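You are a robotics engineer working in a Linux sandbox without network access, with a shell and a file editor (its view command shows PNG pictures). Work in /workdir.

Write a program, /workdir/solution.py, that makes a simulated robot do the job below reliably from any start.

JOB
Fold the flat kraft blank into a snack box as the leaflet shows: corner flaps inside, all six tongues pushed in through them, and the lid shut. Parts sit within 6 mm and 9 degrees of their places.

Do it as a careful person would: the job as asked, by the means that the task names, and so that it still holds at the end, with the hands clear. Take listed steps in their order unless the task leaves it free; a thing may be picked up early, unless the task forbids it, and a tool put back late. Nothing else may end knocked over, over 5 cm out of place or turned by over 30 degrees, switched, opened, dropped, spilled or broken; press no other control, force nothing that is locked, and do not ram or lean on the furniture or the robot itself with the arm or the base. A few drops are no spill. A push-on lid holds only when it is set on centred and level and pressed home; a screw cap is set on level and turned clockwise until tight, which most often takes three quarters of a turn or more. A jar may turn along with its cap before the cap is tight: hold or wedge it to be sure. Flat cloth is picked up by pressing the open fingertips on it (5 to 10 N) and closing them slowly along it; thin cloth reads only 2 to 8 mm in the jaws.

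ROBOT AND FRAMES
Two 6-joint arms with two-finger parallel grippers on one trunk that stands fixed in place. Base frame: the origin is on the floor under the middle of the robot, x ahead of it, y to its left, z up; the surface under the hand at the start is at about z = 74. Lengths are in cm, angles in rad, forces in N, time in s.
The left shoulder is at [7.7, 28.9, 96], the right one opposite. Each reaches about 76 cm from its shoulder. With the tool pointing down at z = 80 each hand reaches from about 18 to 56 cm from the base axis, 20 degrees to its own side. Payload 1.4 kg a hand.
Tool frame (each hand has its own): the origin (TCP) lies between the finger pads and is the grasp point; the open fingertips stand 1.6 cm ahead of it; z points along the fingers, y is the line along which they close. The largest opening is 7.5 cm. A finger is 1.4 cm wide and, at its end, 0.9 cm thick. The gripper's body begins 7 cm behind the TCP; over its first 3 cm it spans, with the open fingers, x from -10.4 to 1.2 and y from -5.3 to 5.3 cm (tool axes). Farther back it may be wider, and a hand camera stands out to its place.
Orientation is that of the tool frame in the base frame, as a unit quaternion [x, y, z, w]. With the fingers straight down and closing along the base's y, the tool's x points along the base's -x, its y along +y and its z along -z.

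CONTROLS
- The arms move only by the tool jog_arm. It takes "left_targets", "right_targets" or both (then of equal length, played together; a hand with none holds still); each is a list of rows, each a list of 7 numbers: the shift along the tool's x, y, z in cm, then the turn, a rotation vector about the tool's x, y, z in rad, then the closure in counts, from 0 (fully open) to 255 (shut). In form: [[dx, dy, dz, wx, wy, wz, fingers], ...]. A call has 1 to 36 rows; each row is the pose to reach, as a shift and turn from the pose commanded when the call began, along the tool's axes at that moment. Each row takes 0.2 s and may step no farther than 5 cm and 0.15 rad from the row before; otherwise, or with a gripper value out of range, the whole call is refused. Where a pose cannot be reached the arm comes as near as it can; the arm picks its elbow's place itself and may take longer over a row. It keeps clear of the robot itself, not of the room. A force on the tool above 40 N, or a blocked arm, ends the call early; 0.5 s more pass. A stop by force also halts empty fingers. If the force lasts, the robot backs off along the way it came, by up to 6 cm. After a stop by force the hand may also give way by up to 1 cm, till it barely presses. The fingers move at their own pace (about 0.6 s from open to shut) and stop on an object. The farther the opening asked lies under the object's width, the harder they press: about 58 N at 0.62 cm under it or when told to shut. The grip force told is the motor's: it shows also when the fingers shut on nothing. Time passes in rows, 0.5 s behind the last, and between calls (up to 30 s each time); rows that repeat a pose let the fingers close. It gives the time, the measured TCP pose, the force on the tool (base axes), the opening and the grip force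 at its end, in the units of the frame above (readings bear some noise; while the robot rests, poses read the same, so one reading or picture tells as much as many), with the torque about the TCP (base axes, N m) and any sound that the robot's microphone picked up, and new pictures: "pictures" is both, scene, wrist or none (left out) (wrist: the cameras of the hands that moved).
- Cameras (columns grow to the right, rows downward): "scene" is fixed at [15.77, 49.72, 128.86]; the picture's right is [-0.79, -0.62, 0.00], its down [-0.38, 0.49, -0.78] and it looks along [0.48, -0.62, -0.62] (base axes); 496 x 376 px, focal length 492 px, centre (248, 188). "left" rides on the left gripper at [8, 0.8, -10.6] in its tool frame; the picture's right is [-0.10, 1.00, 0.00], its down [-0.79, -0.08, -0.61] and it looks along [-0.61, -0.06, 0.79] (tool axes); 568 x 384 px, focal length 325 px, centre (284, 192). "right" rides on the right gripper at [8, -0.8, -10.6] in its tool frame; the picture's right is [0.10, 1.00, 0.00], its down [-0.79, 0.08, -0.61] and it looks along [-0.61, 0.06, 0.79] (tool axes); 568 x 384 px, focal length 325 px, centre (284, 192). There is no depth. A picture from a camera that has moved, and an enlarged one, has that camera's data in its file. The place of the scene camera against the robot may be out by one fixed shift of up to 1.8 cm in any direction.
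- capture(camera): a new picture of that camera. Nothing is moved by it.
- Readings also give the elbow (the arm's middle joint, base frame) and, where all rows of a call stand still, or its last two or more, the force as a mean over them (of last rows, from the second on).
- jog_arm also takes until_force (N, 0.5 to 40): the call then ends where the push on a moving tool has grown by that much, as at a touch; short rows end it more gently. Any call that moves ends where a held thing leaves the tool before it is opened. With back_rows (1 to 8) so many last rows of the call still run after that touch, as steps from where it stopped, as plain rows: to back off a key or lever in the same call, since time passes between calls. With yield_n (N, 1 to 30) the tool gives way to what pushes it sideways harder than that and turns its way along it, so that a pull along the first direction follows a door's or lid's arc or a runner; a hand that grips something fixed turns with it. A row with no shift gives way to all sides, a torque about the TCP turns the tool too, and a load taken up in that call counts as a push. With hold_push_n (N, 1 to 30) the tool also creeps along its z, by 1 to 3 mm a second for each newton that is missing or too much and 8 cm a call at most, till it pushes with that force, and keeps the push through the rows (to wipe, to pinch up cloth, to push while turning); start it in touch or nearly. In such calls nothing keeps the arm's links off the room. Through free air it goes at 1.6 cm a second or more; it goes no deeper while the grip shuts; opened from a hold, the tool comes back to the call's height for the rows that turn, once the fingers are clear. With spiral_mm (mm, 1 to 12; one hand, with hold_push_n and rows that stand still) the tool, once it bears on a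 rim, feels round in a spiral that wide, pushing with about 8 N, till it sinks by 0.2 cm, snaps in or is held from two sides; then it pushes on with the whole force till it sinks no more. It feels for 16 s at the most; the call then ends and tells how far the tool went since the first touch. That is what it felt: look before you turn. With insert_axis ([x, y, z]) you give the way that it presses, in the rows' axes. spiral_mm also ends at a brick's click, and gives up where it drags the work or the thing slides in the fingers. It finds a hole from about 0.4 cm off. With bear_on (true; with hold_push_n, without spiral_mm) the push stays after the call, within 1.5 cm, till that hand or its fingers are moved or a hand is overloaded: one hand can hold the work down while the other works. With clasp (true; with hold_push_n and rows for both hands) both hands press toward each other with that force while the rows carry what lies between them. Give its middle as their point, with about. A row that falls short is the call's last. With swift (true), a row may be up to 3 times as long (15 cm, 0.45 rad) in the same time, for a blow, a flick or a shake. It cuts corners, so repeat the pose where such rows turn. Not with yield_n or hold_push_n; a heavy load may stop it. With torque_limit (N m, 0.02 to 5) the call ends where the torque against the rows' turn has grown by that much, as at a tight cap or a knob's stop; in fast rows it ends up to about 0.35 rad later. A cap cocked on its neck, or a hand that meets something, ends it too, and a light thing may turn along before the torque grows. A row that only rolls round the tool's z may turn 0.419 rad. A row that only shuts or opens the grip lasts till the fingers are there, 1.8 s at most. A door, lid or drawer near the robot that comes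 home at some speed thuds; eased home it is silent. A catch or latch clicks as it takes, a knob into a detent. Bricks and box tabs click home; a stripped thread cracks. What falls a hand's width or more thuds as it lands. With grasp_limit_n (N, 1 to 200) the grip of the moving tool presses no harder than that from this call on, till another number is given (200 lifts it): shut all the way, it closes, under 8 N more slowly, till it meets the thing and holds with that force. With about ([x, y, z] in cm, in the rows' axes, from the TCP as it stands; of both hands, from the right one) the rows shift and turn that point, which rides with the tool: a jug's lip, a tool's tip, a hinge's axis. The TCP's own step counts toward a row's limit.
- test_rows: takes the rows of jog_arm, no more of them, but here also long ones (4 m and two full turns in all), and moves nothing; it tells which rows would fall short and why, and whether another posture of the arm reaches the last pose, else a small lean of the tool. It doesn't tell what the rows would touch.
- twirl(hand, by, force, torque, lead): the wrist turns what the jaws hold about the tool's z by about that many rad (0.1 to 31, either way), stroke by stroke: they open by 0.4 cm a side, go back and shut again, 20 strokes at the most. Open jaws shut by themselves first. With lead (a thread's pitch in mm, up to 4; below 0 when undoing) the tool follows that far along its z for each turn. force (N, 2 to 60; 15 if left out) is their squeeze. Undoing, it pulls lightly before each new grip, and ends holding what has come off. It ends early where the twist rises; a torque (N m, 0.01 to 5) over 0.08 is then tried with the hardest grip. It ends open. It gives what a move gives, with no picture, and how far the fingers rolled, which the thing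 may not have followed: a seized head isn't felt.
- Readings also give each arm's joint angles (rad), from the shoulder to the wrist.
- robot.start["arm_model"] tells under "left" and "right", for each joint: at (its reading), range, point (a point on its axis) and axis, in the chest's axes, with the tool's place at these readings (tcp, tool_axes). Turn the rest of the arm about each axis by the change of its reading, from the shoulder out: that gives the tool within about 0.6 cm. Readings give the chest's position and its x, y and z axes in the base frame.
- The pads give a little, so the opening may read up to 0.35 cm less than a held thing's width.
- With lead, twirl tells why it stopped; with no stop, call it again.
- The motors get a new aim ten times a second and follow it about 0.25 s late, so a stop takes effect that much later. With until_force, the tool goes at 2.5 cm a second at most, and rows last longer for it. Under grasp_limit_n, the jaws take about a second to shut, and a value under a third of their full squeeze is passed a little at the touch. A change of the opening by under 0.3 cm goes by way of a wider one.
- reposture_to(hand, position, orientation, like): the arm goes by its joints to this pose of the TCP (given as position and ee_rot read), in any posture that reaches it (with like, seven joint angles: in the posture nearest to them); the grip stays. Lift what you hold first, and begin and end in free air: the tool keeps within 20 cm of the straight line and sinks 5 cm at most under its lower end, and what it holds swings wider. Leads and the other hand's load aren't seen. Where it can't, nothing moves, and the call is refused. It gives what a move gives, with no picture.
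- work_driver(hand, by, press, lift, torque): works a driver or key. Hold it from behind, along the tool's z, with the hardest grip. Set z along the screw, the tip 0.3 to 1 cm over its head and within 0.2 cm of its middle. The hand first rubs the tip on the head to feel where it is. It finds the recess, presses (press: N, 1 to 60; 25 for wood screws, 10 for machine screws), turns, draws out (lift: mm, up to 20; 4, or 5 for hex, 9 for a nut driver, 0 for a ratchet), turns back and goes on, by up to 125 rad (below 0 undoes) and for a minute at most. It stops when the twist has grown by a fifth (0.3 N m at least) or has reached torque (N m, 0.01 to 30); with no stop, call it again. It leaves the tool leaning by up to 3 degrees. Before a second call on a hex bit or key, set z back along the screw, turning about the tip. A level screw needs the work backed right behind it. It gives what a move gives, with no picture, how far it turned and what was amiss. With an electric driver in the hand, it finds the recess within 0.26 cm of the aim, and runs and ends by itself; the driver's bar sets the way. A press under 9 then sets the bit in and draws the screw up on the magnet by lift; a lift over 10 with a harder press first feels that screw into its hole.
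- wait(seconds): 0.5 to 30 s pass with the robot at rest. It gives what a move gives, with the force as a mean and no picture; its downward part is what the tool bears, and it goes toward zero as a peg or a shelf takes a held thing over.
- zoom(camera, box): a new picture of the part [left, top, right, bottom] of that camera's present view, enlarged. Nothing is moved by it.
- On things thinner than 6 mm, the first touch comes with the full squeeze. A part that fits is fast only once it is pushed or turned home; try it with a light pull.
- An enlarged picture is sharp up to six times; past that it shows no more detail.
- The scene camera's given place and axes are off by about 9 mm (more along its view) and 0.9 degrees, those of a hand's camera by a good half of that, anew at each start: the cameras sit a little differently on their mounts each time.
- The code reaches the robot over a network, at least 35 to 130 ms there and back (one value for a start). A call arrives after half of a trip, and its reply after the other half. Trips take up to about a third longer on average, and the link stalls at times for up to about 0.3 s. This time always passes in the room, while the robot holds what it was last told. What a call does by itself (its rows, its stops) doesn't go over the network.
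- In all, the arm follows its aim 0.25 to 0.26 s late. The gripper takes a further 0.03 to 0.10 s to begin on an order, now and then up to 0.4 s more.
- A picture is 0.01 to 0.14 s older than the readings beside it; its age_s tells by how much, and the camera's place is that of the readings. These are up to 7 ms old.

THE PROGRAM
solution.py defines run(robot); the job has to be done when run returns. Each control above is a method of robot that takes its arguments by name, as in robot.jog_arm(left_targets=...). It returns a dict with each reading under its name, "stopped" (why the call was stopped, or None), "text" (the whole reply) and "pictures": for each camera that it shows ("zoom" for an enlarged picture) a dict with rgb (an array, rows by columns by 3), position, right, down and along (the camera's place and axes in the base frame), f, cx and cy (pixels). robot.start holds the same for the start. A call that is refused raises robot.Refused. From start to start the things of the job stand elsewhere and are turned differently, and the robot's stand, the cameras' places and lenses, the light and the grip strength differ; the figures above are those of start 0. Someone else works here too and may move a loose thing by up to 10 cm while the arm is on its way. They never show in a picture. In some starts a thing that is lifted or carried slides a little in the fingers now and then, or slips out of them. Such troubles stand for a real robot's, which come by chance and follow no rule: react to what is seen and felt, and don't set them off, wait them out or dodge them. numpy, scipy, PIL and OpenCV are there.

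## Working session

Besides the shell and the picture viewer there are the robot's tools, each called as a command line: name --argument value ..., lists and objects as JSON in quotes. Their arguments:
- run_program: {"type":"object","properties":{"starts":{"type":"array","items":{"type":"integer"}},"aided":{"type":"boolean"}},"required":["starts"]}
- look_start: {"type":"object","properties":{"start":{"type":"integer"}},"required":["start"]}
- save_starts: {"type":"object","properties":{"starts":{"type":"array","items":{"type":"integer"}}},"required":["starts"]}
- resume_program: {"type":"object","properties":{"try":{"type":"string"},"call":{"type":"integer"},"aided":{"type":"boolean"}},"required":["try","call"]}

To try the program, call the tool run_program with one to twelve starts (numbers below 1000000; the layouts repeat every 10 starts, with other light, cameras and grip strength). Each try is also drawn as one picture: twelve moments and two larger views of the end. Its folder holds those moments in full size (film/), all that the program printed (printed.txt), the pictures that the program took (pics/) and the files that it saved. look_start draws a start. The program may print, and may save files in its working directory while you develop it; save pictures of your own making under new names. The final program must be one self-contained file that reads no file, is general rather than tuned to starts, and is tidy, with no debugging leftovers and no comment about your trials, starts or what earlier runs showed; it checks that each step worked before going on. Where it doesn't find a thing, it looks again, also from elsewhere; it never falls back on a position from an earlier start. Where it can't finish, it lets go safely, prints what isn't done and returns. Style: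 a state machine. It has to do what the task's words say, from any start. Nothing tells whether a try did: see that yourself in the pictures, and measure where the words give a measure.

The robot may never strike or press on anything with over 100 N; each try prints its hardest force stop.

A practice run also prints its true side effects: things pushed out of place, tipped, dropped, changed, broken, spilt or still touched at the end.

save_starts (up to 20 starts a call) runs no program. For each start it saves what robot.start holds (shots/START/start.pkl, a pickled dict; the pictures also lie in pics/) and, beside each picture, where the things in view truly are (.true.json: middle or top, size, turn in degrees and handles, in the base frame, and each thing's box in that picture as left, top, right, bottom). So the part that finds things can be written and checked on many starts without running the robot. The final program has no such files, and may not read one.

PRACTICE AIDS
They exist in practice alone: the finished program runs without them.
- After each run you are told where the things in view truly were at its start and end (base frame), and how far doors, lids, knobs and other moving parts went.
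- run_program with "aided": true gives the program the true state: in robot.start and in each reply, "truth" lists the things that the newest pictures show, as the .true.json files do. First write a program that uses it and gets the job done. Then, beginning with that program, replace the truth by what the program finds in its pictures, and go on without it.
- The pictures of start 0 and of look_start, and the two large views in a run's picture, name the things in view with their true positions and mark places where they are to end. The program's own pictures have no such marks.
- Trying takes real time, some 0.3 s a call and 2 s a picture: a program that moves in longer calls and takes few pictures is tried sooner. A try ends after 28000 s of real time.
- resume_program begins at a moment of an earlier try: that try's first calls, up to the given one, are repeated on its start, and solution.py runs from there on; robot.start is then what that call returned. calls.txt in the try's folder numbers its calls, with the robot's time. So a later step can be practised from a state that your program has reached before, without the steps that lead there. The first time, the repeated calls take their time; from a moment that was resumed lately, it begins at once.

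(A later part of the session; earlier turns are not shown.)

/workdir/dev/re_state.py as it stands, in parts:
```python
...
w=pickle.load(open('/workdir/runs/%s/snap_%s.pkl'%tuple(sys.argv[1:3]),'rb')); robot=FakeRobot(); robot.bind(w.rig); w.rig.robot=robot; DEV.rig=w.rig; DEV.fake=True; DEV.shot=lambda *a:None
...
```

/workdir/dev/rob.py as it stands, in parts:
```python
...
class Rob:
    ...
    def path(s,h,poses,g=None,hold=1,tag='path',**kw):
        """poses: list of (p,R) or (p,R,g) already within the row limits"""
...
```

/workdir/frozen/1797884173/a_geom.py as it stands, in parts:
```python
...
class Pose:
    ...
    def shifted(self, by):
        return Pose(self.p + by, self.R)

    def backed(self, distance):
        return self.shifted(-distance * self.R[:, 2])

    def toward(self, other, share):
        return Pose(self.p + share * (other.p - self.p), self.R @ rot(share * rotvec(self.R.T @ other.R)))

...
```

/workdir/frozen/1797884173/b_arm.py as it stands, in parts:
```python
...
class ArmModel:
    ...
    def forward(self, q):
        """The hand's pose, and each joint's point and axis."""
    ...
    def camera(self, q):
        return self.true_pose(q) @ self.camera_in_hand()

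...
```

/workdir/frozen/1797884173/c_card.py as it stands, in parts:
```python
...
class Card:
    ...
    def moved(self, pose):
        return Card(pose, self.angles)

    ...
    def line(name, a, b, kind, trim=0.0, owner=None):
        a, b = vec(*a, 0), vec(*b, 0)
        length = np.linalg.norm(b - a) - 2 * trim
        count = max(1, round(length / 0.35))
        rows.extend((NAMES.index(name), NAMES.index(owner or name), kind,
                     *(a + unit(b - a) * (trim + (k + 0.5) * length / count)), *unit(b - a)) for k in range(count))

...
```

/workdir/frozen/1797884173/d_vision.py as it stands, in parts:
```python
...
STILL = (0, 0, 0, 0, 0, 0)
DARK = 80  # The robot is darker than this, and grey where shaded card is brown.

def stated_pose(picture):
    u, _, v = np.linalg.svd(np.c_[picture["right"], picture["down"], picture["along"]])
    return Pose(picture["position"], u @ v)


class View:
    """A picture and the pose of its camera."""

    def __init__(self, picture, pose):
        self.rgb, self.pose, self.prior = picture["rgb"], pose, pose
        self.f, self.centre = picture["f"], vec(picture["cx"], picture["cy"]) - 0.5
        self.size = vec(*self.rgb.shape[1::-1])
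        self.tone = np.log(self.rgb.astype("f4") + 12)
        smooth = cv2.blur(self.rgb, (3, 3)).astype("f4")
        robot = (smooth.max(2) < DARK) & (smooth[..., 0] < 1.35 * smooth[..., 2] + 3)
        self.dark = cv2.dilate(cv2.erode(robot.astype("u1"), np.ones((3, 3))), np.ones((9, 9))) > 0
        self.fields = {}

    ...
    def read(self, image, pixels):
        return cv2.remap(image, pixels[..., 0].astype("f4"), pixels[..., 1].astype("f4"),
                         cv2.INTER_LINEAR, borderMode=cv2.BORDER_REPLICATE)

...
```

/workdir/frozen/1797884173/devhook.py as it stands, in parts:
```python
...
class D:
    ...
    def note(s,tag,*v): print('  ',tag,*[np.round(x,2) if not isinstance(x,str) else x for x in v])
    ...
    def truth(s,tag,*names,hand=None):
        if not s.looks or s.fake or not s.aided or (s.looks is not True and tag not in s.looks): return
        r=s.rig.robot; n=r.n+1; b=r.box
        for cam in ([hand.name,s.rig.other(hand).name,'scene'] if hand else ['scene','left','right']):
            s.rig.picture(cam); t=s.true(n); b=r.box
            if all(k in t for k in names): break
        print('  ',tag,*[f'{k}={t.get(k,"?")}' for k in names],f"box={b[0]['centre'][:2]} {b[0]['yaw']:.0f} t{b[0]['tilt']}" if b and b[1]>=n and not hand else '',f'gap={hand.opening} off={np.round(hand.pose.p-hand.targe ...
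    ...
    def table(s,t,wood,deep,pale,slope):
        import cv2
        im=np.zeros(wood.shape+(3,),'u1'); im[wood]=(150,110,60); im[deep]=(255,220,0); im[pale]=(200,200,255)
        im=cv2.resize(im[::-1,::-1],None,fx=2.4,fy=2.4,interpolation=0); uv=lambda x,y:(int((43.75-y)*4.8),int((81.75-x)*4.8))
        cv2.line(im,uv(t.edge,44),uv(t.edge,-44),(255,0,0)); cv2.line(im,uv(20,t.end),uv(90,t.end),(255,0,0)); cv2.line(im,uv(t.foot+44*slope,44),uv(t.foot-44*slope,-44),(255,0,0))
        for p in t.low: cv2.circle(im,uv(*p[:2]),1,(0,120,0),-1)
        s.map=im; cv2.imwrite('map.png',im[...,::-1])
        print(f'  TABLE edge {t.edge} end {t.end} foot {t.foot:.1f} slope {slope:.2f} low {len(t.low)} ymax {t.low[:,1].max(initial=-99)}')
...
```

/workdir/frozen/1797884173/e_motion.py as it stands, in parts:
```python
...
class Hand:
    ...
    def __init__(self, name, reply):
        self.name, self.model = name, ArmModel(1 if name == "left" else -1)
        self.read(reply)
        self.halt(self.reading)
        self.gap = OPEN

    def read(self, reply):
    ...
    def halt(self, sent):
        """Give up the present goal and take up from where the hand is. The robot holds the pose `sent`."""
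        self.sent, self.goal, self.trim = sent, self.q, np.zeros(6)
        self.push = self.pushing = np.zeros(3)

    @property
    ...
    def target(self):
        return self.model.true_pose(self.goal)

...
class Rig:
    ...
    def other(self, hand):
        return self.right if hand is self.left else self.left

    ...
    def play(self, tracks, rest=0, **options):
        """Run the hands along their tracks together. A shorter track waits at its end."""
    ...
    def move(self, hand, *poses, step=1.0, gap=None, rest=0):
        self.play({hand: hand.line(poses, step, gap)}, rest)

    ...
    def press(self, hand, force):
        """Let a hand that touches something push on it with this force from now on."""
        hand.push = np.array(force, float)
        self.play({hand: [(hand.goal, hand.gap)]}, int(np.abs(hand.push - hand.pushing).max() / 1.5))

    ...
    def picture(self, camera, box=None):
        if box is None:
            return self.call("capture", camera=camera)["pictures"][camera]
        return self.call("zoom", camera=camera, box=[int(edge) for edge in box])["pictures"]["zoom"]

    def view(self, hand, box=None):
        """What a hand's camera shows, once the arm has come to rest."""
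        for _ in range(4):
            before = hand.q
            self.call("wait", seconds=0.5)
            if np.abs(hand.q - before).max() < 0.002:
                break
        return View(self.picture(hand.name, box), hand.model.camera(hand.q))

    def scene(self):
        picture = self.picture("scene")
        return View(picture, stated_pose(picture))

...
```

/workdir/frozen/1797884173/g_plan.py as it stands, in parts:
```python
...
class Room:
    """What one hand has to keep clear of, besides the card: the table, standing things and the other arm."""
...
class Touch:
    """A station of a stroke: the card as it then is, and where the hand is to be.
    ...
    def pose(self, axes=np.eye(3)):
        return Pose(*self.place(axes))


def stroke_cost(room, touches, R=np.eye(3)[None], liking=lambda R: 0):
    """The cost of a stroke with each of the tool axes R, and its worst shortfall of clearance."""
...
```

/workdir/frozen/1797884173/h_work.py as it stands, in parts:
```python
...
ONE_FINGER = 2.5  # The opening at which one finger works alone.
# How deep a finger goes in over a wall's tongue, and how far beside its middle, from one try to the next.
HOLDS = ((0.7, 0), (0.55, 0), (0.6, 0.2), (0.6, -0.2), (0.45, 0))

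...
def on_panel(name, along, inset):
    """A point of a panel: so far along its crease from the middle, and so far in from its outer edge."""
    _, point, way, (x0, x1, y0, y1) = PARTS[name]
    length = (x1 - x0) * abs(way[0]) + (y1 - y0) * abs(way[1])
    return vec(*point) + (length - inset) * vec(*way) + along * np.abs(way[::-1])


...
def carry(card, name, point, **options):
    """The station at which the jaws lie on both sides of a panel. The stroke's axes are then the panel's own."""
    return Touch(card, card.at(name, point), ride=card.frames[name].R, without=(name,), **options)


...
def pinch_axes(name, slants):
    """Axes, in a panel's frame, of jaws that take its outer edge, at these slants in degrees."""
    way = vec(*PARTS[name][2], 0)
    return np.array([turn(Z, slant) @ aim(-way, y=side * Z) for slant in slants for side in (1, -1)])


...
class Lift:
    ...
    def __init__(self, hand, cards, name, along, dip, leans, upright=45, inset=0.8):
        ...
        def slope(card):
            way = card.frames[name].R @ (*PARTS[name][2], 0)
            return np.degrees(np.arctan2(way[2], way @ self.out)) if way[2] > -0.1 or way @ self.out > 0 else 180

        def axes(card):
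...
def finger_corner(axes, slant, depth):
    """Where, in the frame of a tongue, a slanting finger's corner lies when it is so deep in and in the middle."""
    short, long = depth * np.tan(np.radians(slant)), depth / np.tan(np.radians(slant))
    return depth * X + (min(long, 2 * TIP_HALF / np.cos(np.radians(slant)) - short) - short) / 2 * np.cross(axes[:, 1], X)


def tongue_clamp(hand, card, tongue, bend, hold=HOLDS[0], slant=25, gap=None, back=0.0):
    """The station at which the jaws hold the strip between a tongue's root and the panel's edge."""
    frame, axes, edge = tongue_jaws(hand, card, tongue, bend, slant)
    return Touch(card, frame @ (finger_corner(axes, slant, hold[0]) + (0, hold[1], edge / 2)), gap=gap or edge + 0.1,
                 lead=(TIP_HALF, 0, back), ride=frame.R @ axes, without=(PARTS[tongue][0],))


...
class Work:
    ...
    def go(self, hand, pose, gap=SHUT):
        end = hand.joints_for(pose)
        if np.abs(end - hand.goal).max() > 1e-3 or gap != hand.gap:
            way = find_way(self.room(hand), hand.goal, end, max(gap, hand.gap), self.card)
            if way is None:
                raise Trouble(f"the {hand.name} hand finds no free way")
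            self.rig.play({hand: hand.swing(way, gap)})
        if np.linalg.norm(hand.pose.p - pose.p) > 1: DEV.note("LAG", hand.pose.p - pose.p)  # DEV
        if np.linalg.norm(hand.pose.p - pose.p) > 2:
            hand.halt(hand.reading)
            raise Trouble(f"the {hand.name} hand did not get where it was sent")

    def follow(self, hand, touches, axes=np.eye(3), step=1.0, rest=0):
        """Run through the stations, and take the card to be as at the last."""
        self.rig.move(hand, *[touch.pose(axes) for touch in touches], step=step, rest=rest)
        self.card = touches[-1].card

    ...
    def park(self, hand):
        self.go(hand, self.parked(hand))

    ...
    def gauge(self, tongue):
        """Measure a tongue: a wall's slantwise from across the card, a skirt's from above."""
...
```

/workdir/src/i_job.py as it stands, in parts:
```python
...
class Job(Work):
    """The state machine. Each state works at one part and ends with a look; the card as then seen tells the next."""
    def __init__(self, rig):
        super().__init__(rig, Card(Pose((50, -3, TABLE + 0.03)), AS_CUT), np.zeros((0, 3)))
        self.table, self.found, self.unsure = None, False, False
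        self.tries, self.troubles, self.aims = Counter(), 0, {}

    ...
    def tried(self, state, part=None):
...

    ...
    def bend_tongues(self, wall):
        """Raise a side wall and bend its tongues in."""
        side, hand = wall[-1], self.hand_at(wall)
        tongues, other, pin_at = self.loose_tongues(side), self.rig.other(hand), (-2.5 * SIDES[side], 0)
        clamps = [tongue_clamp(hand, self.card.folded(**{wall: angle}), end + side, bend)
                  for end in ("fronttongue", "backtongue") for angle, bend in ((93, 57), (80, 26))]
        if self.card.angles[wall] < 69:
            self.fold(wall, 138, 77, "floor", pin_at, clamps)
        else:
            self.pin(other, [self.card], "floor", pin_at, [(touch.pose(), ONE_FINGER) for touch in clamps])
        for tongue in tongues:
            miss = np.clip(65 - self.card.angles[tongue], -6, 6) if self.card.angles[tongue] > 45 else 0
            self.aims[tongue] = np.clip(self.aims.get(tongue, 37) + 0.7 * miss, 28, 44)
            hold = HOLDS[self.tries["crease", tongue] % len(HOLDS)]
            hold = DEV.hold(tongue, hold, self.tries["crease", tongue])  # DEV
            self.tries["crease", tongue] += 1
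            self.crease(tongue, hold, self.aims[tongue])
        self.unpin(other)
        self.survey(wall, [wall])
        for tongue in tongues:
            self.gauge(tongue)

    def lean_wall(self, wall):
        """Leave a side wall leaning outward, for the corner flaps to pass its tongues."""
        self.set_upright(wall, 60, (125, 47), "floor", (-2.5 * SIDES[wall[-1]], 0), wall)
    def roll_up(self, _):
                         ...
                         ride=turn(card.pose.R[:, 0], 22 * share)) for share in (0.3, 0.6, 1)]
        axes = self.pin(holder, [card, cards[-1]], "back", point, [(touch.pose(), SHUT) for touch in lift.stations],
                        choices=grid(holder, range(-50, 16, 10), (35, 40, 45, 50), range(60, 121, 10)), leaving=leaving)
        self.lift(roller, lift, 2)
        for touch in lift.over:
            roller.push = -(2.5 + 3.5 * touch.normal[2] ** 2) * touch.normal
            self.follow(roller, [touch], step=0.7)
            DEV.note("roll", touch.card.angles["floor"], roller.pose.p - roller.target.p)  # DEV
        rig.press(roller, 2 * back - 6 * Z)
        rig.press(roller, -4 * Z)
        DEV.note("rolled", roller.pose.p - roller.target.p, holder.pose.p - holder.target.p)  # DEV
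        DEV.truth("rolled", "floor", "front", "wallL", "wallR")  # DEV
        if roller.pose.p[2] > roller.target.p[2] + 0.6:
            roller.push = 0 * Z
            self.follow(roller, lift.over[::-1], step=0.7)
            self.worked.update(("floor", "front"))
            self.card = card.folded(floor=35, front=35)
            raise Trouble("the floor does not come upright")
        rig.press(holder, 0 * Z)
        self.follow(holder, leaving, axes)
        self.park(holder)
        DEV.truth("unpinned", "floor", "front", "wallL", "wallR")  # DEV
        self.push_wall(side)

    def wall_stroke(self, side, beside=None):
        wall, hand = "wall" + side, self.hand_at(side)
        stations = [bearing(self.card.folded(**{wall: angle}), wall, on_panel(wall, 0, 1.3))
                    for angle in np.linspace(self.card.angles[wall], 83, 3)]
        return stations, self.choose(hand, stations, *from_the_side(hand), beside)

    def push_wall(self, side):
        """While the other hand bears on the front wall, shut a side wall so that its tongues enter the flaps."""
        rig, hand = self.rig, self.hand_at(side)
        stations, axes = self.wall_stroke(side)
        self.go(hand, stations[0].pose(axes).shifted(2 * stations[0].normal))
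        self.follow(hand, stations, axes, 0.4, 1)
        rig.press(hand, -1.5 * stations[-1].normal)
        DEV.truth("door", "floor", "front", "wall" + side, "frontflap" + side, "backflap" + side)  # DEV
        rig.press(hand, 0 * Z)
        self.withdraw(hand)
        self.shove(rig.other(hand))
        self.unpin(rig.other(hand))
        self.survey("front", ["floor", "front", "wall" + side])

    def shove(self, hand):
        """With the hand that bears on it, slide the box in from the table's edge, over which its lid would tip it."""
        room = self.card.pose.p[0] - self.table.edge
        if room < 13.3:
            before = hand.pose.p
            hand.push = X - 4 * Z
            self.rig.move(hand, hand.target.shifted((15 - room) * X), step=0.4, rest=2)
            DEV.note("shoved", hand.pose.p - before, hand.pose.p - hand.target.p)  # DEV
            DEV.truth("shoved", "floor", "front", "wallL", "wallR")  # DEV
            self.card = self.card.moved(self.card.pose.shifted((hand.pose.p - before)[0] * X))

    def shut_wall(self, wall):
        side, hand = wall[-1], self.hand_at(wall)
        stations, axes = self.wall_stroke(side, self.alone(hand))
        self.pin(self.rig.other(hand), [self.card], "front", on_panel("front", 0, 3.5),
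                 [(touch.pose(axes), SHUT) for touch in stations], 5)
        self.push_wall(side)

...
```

View /tmp/m.png

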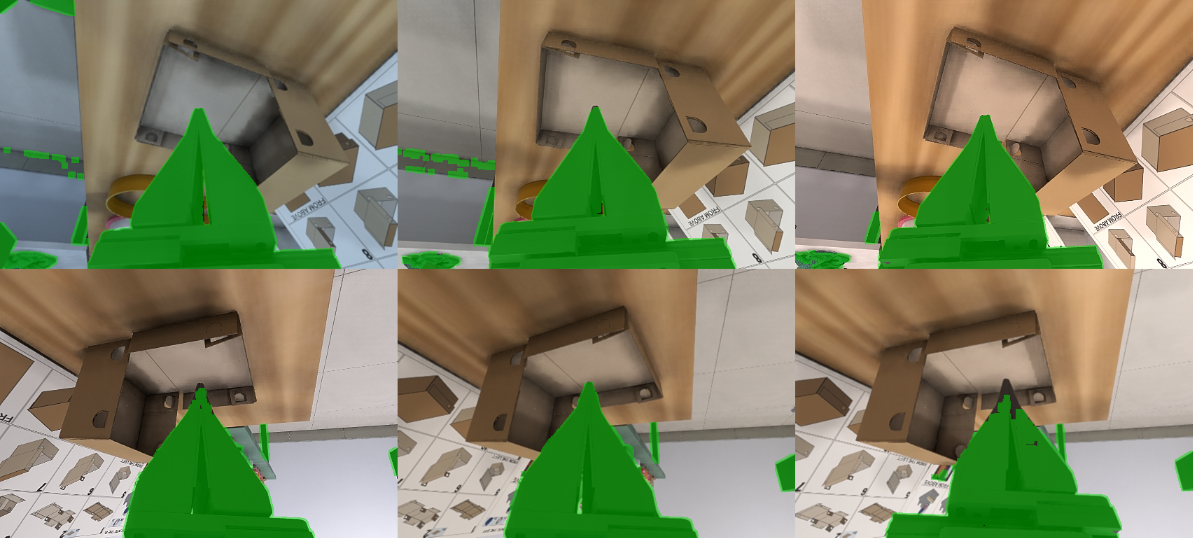

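```bash
cd /workdir; cat > /tmp/e5.py <<'EOF'
import sys; sys.path.insert(0,'dev'); from ed import sub
sub('d','DARK = 80  # The robot is darker than this, and grey where shaded card is brown.','DARK = 80  # The robot is darker than this, and greyer than shaded card.')
sub('d','''    def __init__(self, picture, pose):
''','''    def __init__(self, picture, pose, grey=None):
        """`grey` is the robot's ratio of red to blue. A hand's camera reads it off its own gripper."""
''')
sub('d','''        robot = (smooth.max(2) < DARK) & (smooth[..., 0] < 1.35 * smooth[..., 2] + 3)
''','''        warmth = (smooth[..., 0] + 6) / (smooth[..., 2] + 6)
        robot = (smooth.max(2) < DARK) & (warmth < 1.2 * (np.median(warmth[-60:-10, 240:330]) if grey is None else grey))
''')
sub('e','return View(self.picture(hand.name, box), hand.model.camera(hand.q))','return View(self.picture(hand.name, box), hand.model.camera(hand.q), None if box is None else 0)')
sub('e','return View(picture, stated_pose(picture))','return View(picture, stated_pose(picture), 1.12)')
# slope of a panel that has gone right over
sub('h','''            return np.degrees(np.arctan2(way[2], way @ self.out)) if way[2] > -0.1 or way @ self.out > 0 else 180
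''','''            return 90 + np.degrees(np.arctan2(-way @ self.out, way[2]))
''')
# the pose that the robot holds after a stop
sub('e','''        self.halt(self.reading)
        self.gap = OPEN
''','''        self.halt(self.reading)
        self.gap, self.checks = OPEN, 1000
''')
sub('e','''        self.sent, self.goal, self.trim = sent, self.q, np.zeros(6)
        self.push = self.pushing = np.zeros(3)
''','''        self.sent, self.goal, self.trim, self.checks = sent, self.q, np.zeros(6), 0
        self.push = self.pushing = np.zeros(3)

    def check(self):
        """After a stop, the pose that the robot holds is known only roughly. Each arrival in free air tells more."""
        self.checks = 1 if np.linalg.norm(self.pose.p - self.target.p) > 1 else self.checks + 1
        self.sent = self.sent.toward(self.model.forward(self.q + self.trim)[0].backed(TIP), 1 / self.checks)
''')
s=open('src/h_work.py').read()
a=s.index('        if np.linalg.norm(hand.pose.p - pose.p) > 1: DEV.note'); b=s.index('    def follow(self')
s=s[:a]+'''            if np.linalg.norm(hand.pose.p - pose.p) > 0.5 or hand.checks < 4: DEV.note("LAG", hand.name, hand.pose.p - pose.p, hand.checks)  # DEV
            hand.check()

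'''+s[b:]
open('src/h_work.py','w').write(s)
# holds
sub('h','''# How deep a finger goes in over a wall's tongue, and how far beside its middle, from one try to the next.
HOLDS = ((0.7, 0), (0.55, 0), (0.6, 0.2), (0.6, -0.2), (0.45, 0))''','''# How deep a finger goes in over a wall's tongue, and how far toward the lid. After a miss the next is tried.
HOLDS = ((0.6, 0.15), (0.6, 0.3), (0.55, 0), (0.5, 0.2), (0.6, -0.15))''')
sub('h','''    return Touch(card, frame @ (finger_corner(axes, slant, hold[0]) + (0, hold[1], edge / 2)), gap=gap or edge + 0.1,
''','''    corner = finger_corner(axes, slant, hold[0]) + (0, -hand.model.side * hold[1], edge / 2)
    return Touch(card, frame @ corner, gap=gap or edge + 0.1,
''')
sub('i','''            self.aims[tongue] = np.clip(self.aims.get(tongue, 37) + 0.7 * miss, 28, 44)
            hold = HOLDS[self.tries["crease", tongue] % len(HOLDS)]
            hold = DEV.hold(tongue, hold, self.tries["crease", tongue])  # DEV
            self.tries["crease", tongue] += 1
''','''            self.aims[tongue] = np.clip(self.aims.get(tongue, 36) + 0.7 * miss, 28, 44)
            hold = HOLDS[self.misses[wall] % len(HOLDS)]
            hold = DEV.hold(tongue, hold, self.misses[wall])  # DEV
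''')
sub('i','''            self.gauge(tongue)

    def lean_wall''','''            self.gauge(tongue)
        self.misses[wall] += any(self.card.angles[tongue] < 55 for tongue in tongues)

    def lean_wall''')
sub('i','self.tries, self.troubles, self.aims = Counter(), 0, {}','self.tries, self.misses, self.troubles, self.aims = Counter(), Counter(), 0, {}')
# shove with both hands
s=open('src/i_job.py').read()
a=s.index('    def shove(self, hand):'); b=s.index('    def shut_wall(')
s=s[:a]+s[b:]
s=s.replace('        self.shove(rig.other(hand))\n','')
a=s.index('        rig.press(holder, 0 * Z)\n        self.follow(holder, leaving'); b=s.index('        self.park(holder)\n        DEV.truth("unpinned"')
s=s[:a]+'''        shift = self.shove(roller, holder)
        rig.press(holder, 0 * Z)
        rig.move(holder, *[touch.pose(axes).shifted(shift) for touch in leaving])
'''+s[b:]
s=s.replace('''    def wall_stroke(''','''    def shove(self, roller, holder):
        """Slide the box in from the table's edge, over which its lid would tip it. Gives the shift."""
        rig, room, before = self.rig, self.card.pose.p[0] - self.table.edge, roller.pose.p
        if room > 13.3:
            return np.zeros(3)
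        roller.push, holder.push = -2.5 * Z, 2.5 * X - 6 * Z
        rig.play({hand: hand.line([hand.target.shifted((15 - room) * X)], 0.25) for hand in (roller, holder)}, 2)
        holder.push = -8 * Z
        rig.play({holder: [(holder.goal, SHUT)]}, 2)
        self.seat(roller)
        shift = (roller.pose.p - before)[0] * X
        self.card = self.card.moved(self.card.pose.shifted(shift))
        DEV.note("shoved", roller.pose.p - before, roller.pose.p - roller.target.p, holder.pose.p - holder.target.p)  # DEV
        DEV.truth("shoved", "floor", "front", "wallL", "wallR")  # DEV
        return shift

    def seat(self, roller):
        """Bear down on the rolled box until its floor and its front wall rest on the corner flaps."""
        self.rig.press(roller, 2 * self.card.pose.R[:, 1] - 6 * Z)
        self.rig.press(roller, -4 * Z)

    def wall_stroke(''')
s=s.replace('''        rig.press(roller, 2 * back - 6 * Z)
        rig.press(roller, -4 * Z)
''','''        self.seat(roller)
''')
open('src/i_job.py','w').write(s)
EOF
python3 /tmp/e5.py; cat > /tmp/t2.py <<'EOF'
import g_plan as G
old=Job.pinch_stroke
def ps(w,hand,cards,name,along=0.,depth=1.,gap=2.5,beside=None,**k):
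    if name=='lip':
        room=w.room(hand,beside); room0=G.Room(hand,w.things); print('LIP',w.card.pose.p.round(1),w.rig.other(hand).goal.round(2))
        for al in (5,4,3,2,1):
            st=[carry(c,name,on_panel(name,np.sign(along)*al,depth),gap=gap) for c in cards]; row=[]
            for sl in range(-60,61,10):
                ch=pinch_axes(name,[sl]); c,wo=stroke_cost(room,st,ch); k_=c.argmin()
                if np.isfinite(c[k_]) and c[k_]<6: row.append('%d:%.1f/%.1f/%.1f'%(sl,c[k_],wo[k_],stroke_cost(room0,st,ch[k_:k_+1])[1][0]))
            print('LIP',al,*row)
    return old(w,hand,cards,name,along,depth,gap,beside,**k)
Job.pinch_stroke=ps
EOF
for r in 35 36 38 30 39; do n=$(grep -m1 "STATE.*push_lid" runs/076_start$r/log.txt | awk '{print $2}'); python3 dev/re_state.py 076_start$r $n "exec(open('/tmp/t2.py').read())" "[setattr(h,'checks',1000) for h in rig.hands]" "state(part)" 2>&1 | grep "LIP\|Error" ; done
```

```text
LIP [64.  -3.5 72.8] [0.6  0.71 1.68 0.23 1.84 0.5 ]
LIP 5 30:-0.0/-0.1/-0.1 40:1.0/0.3/0.3 50:2.5/0.8/0.8
LIP 4 30:0.6/0.2/-0.9 40:-0.1/-0.2/-0.2 50:2.5/0.8/0.8
LIP 3 30:4.0/1.2/-1.6 40:-0.2/-0.7/-1.0 50:2.5/0.8/0.8
LIP 2 40:0.9/0.3/-1.6 50:2.5/0.8/0.8
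LIP 1 40:3.8/1.2/-1.7 50:2.5/0.8/0.8
LIP [63.4 -3.5 72.8] [0.63 0.68 1.73 0.14 1.85 0.48]
LIP 5 20:3.7/1.0/1.0 30:0.3/0.1/0.1 40:1.7/0.5/0.5 50:3.0/0.9/0.9
LIP 4 30:0.5/0.2/-0.7 40:-0.1/-0.2/-0.2 50:2.4/0.7/0.7
LIP 3 30:3.4/1.0/-1.6 40:-0.3/-0.8/-1.0 50:2.4/0.7/0.7
LIP 2 30:5.8/1.8/-1.9 40:0.9/0.3/-1.6 50:2.4/0.7/0.7
LIP 1 40:3.8/1.2/-1.6 50:2.4/0.7/0.7
LIP [63.2  5.1 72.7] [0.46 0.56 1.95 0.05 1.79 0.48]
LIP 5 30:0.3/0.1/0.1 40:1.0/0.3/0.3 50:2.5/0.7/0.7
LIP 4 30:0.8/0.2/-0.9 40:-0.1/-0.2/-0.2 50:2.5/0.7/0.7
LIP 3 30:4.0/1.2/-1.6 40:-0.2/-0.6/-1.0 50:2.5/0.7/0.7
LIP 2 30:5.9/1.8/-1.9 40:0.9/0.3/-1.6 50:2.5/0.7/0.7
LIP 1 40:3.8/1.2/-1.6 50:2.5/0.7/0.7
LIP [62.8 -0.3 72.8] [0.57 0.63 1.83 0.12 1.81 0.51]
LIP 5 30:0.3/0.1/0.1 40:1.7/0.5/0.5
LIP 4 30:-0.0/-0.0/-0.9 40:-0.1/-0.2/-0.2
LIP 3 30:3.4/1.0/-1.6 40:-0.3/-0.9/-1.0 50:4.7/1.4/1.4
LIP 2 30:5.8/1.8/-1.9 40:0.2/0.1/-1.6 50:2.4/0.7/0.7
LIP 1 40:3.3/1.0/-1.7 50:2.4/0.7/0.7
LIP [62.9  4.  72.8] [0.42 0.59 1.92 0.1  1.75 0.39]
LIP 5 20:4.4/1.3/-0.3 30:0.3/0.1/0.1 40:1.7/0.5/0.5 50:6.0/1.8/1.8
LIP 4 30:-0.1/-0.2/-0.9 40:-0.1/-0.2/-0.2 50:3.1/0.9/0.9
LIP 3 30:2.4/0.7/-1.6 40:-0.3/-1.0/-1.0 50:2.1/0.7/0.7
LIP 2 30:4.8/1.5/-1.9 40:-0.1/-0.2/-1.6 50:2.2/0.7/0.7
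LIP 1 40:2.5/0.8/-1.7 50:2.2/0.7/0.7
```

```bash
cd /workdir; wc -l src/*.py; ls; ls dev
```

```text
    89 src/a_geom.py
   104 src/b_arm.py
   149 src/c_card.py
   259 src/d_vision.py
    94 src/devhook.py
   192 src/e_motion.py
   103 src/f_calib.py
   225 src/g_plan.py
   549 src/h_work.py
   434 src/i_job.py
  2198 total
dev
frozen
pics
runs
shots
solution.py
src
start0
__pycache__
an_cal.py
an_err.py
an_tip.py
clear_data.pkl
clear_samples.pkl
clearlib.py
cr.py
des.py
devkit.py
dry.py
dry2.py
ed.py
ev_gauge.py
exp_flap.py
exp_hook.py
exp_latch.py
exp_place.py
exp_side.py
fit0.py
fit_clear.py
fit_clear2.py
gen_clear.py
go.py
kin.py
lg.sh
model.py
mont.py
ops.py
pr.sh
re_seen.py
re_state.py
rob.py
s069.py
scan.py
seen.py
st.sh
tl.py
top.py
viz.py
xp.py
```

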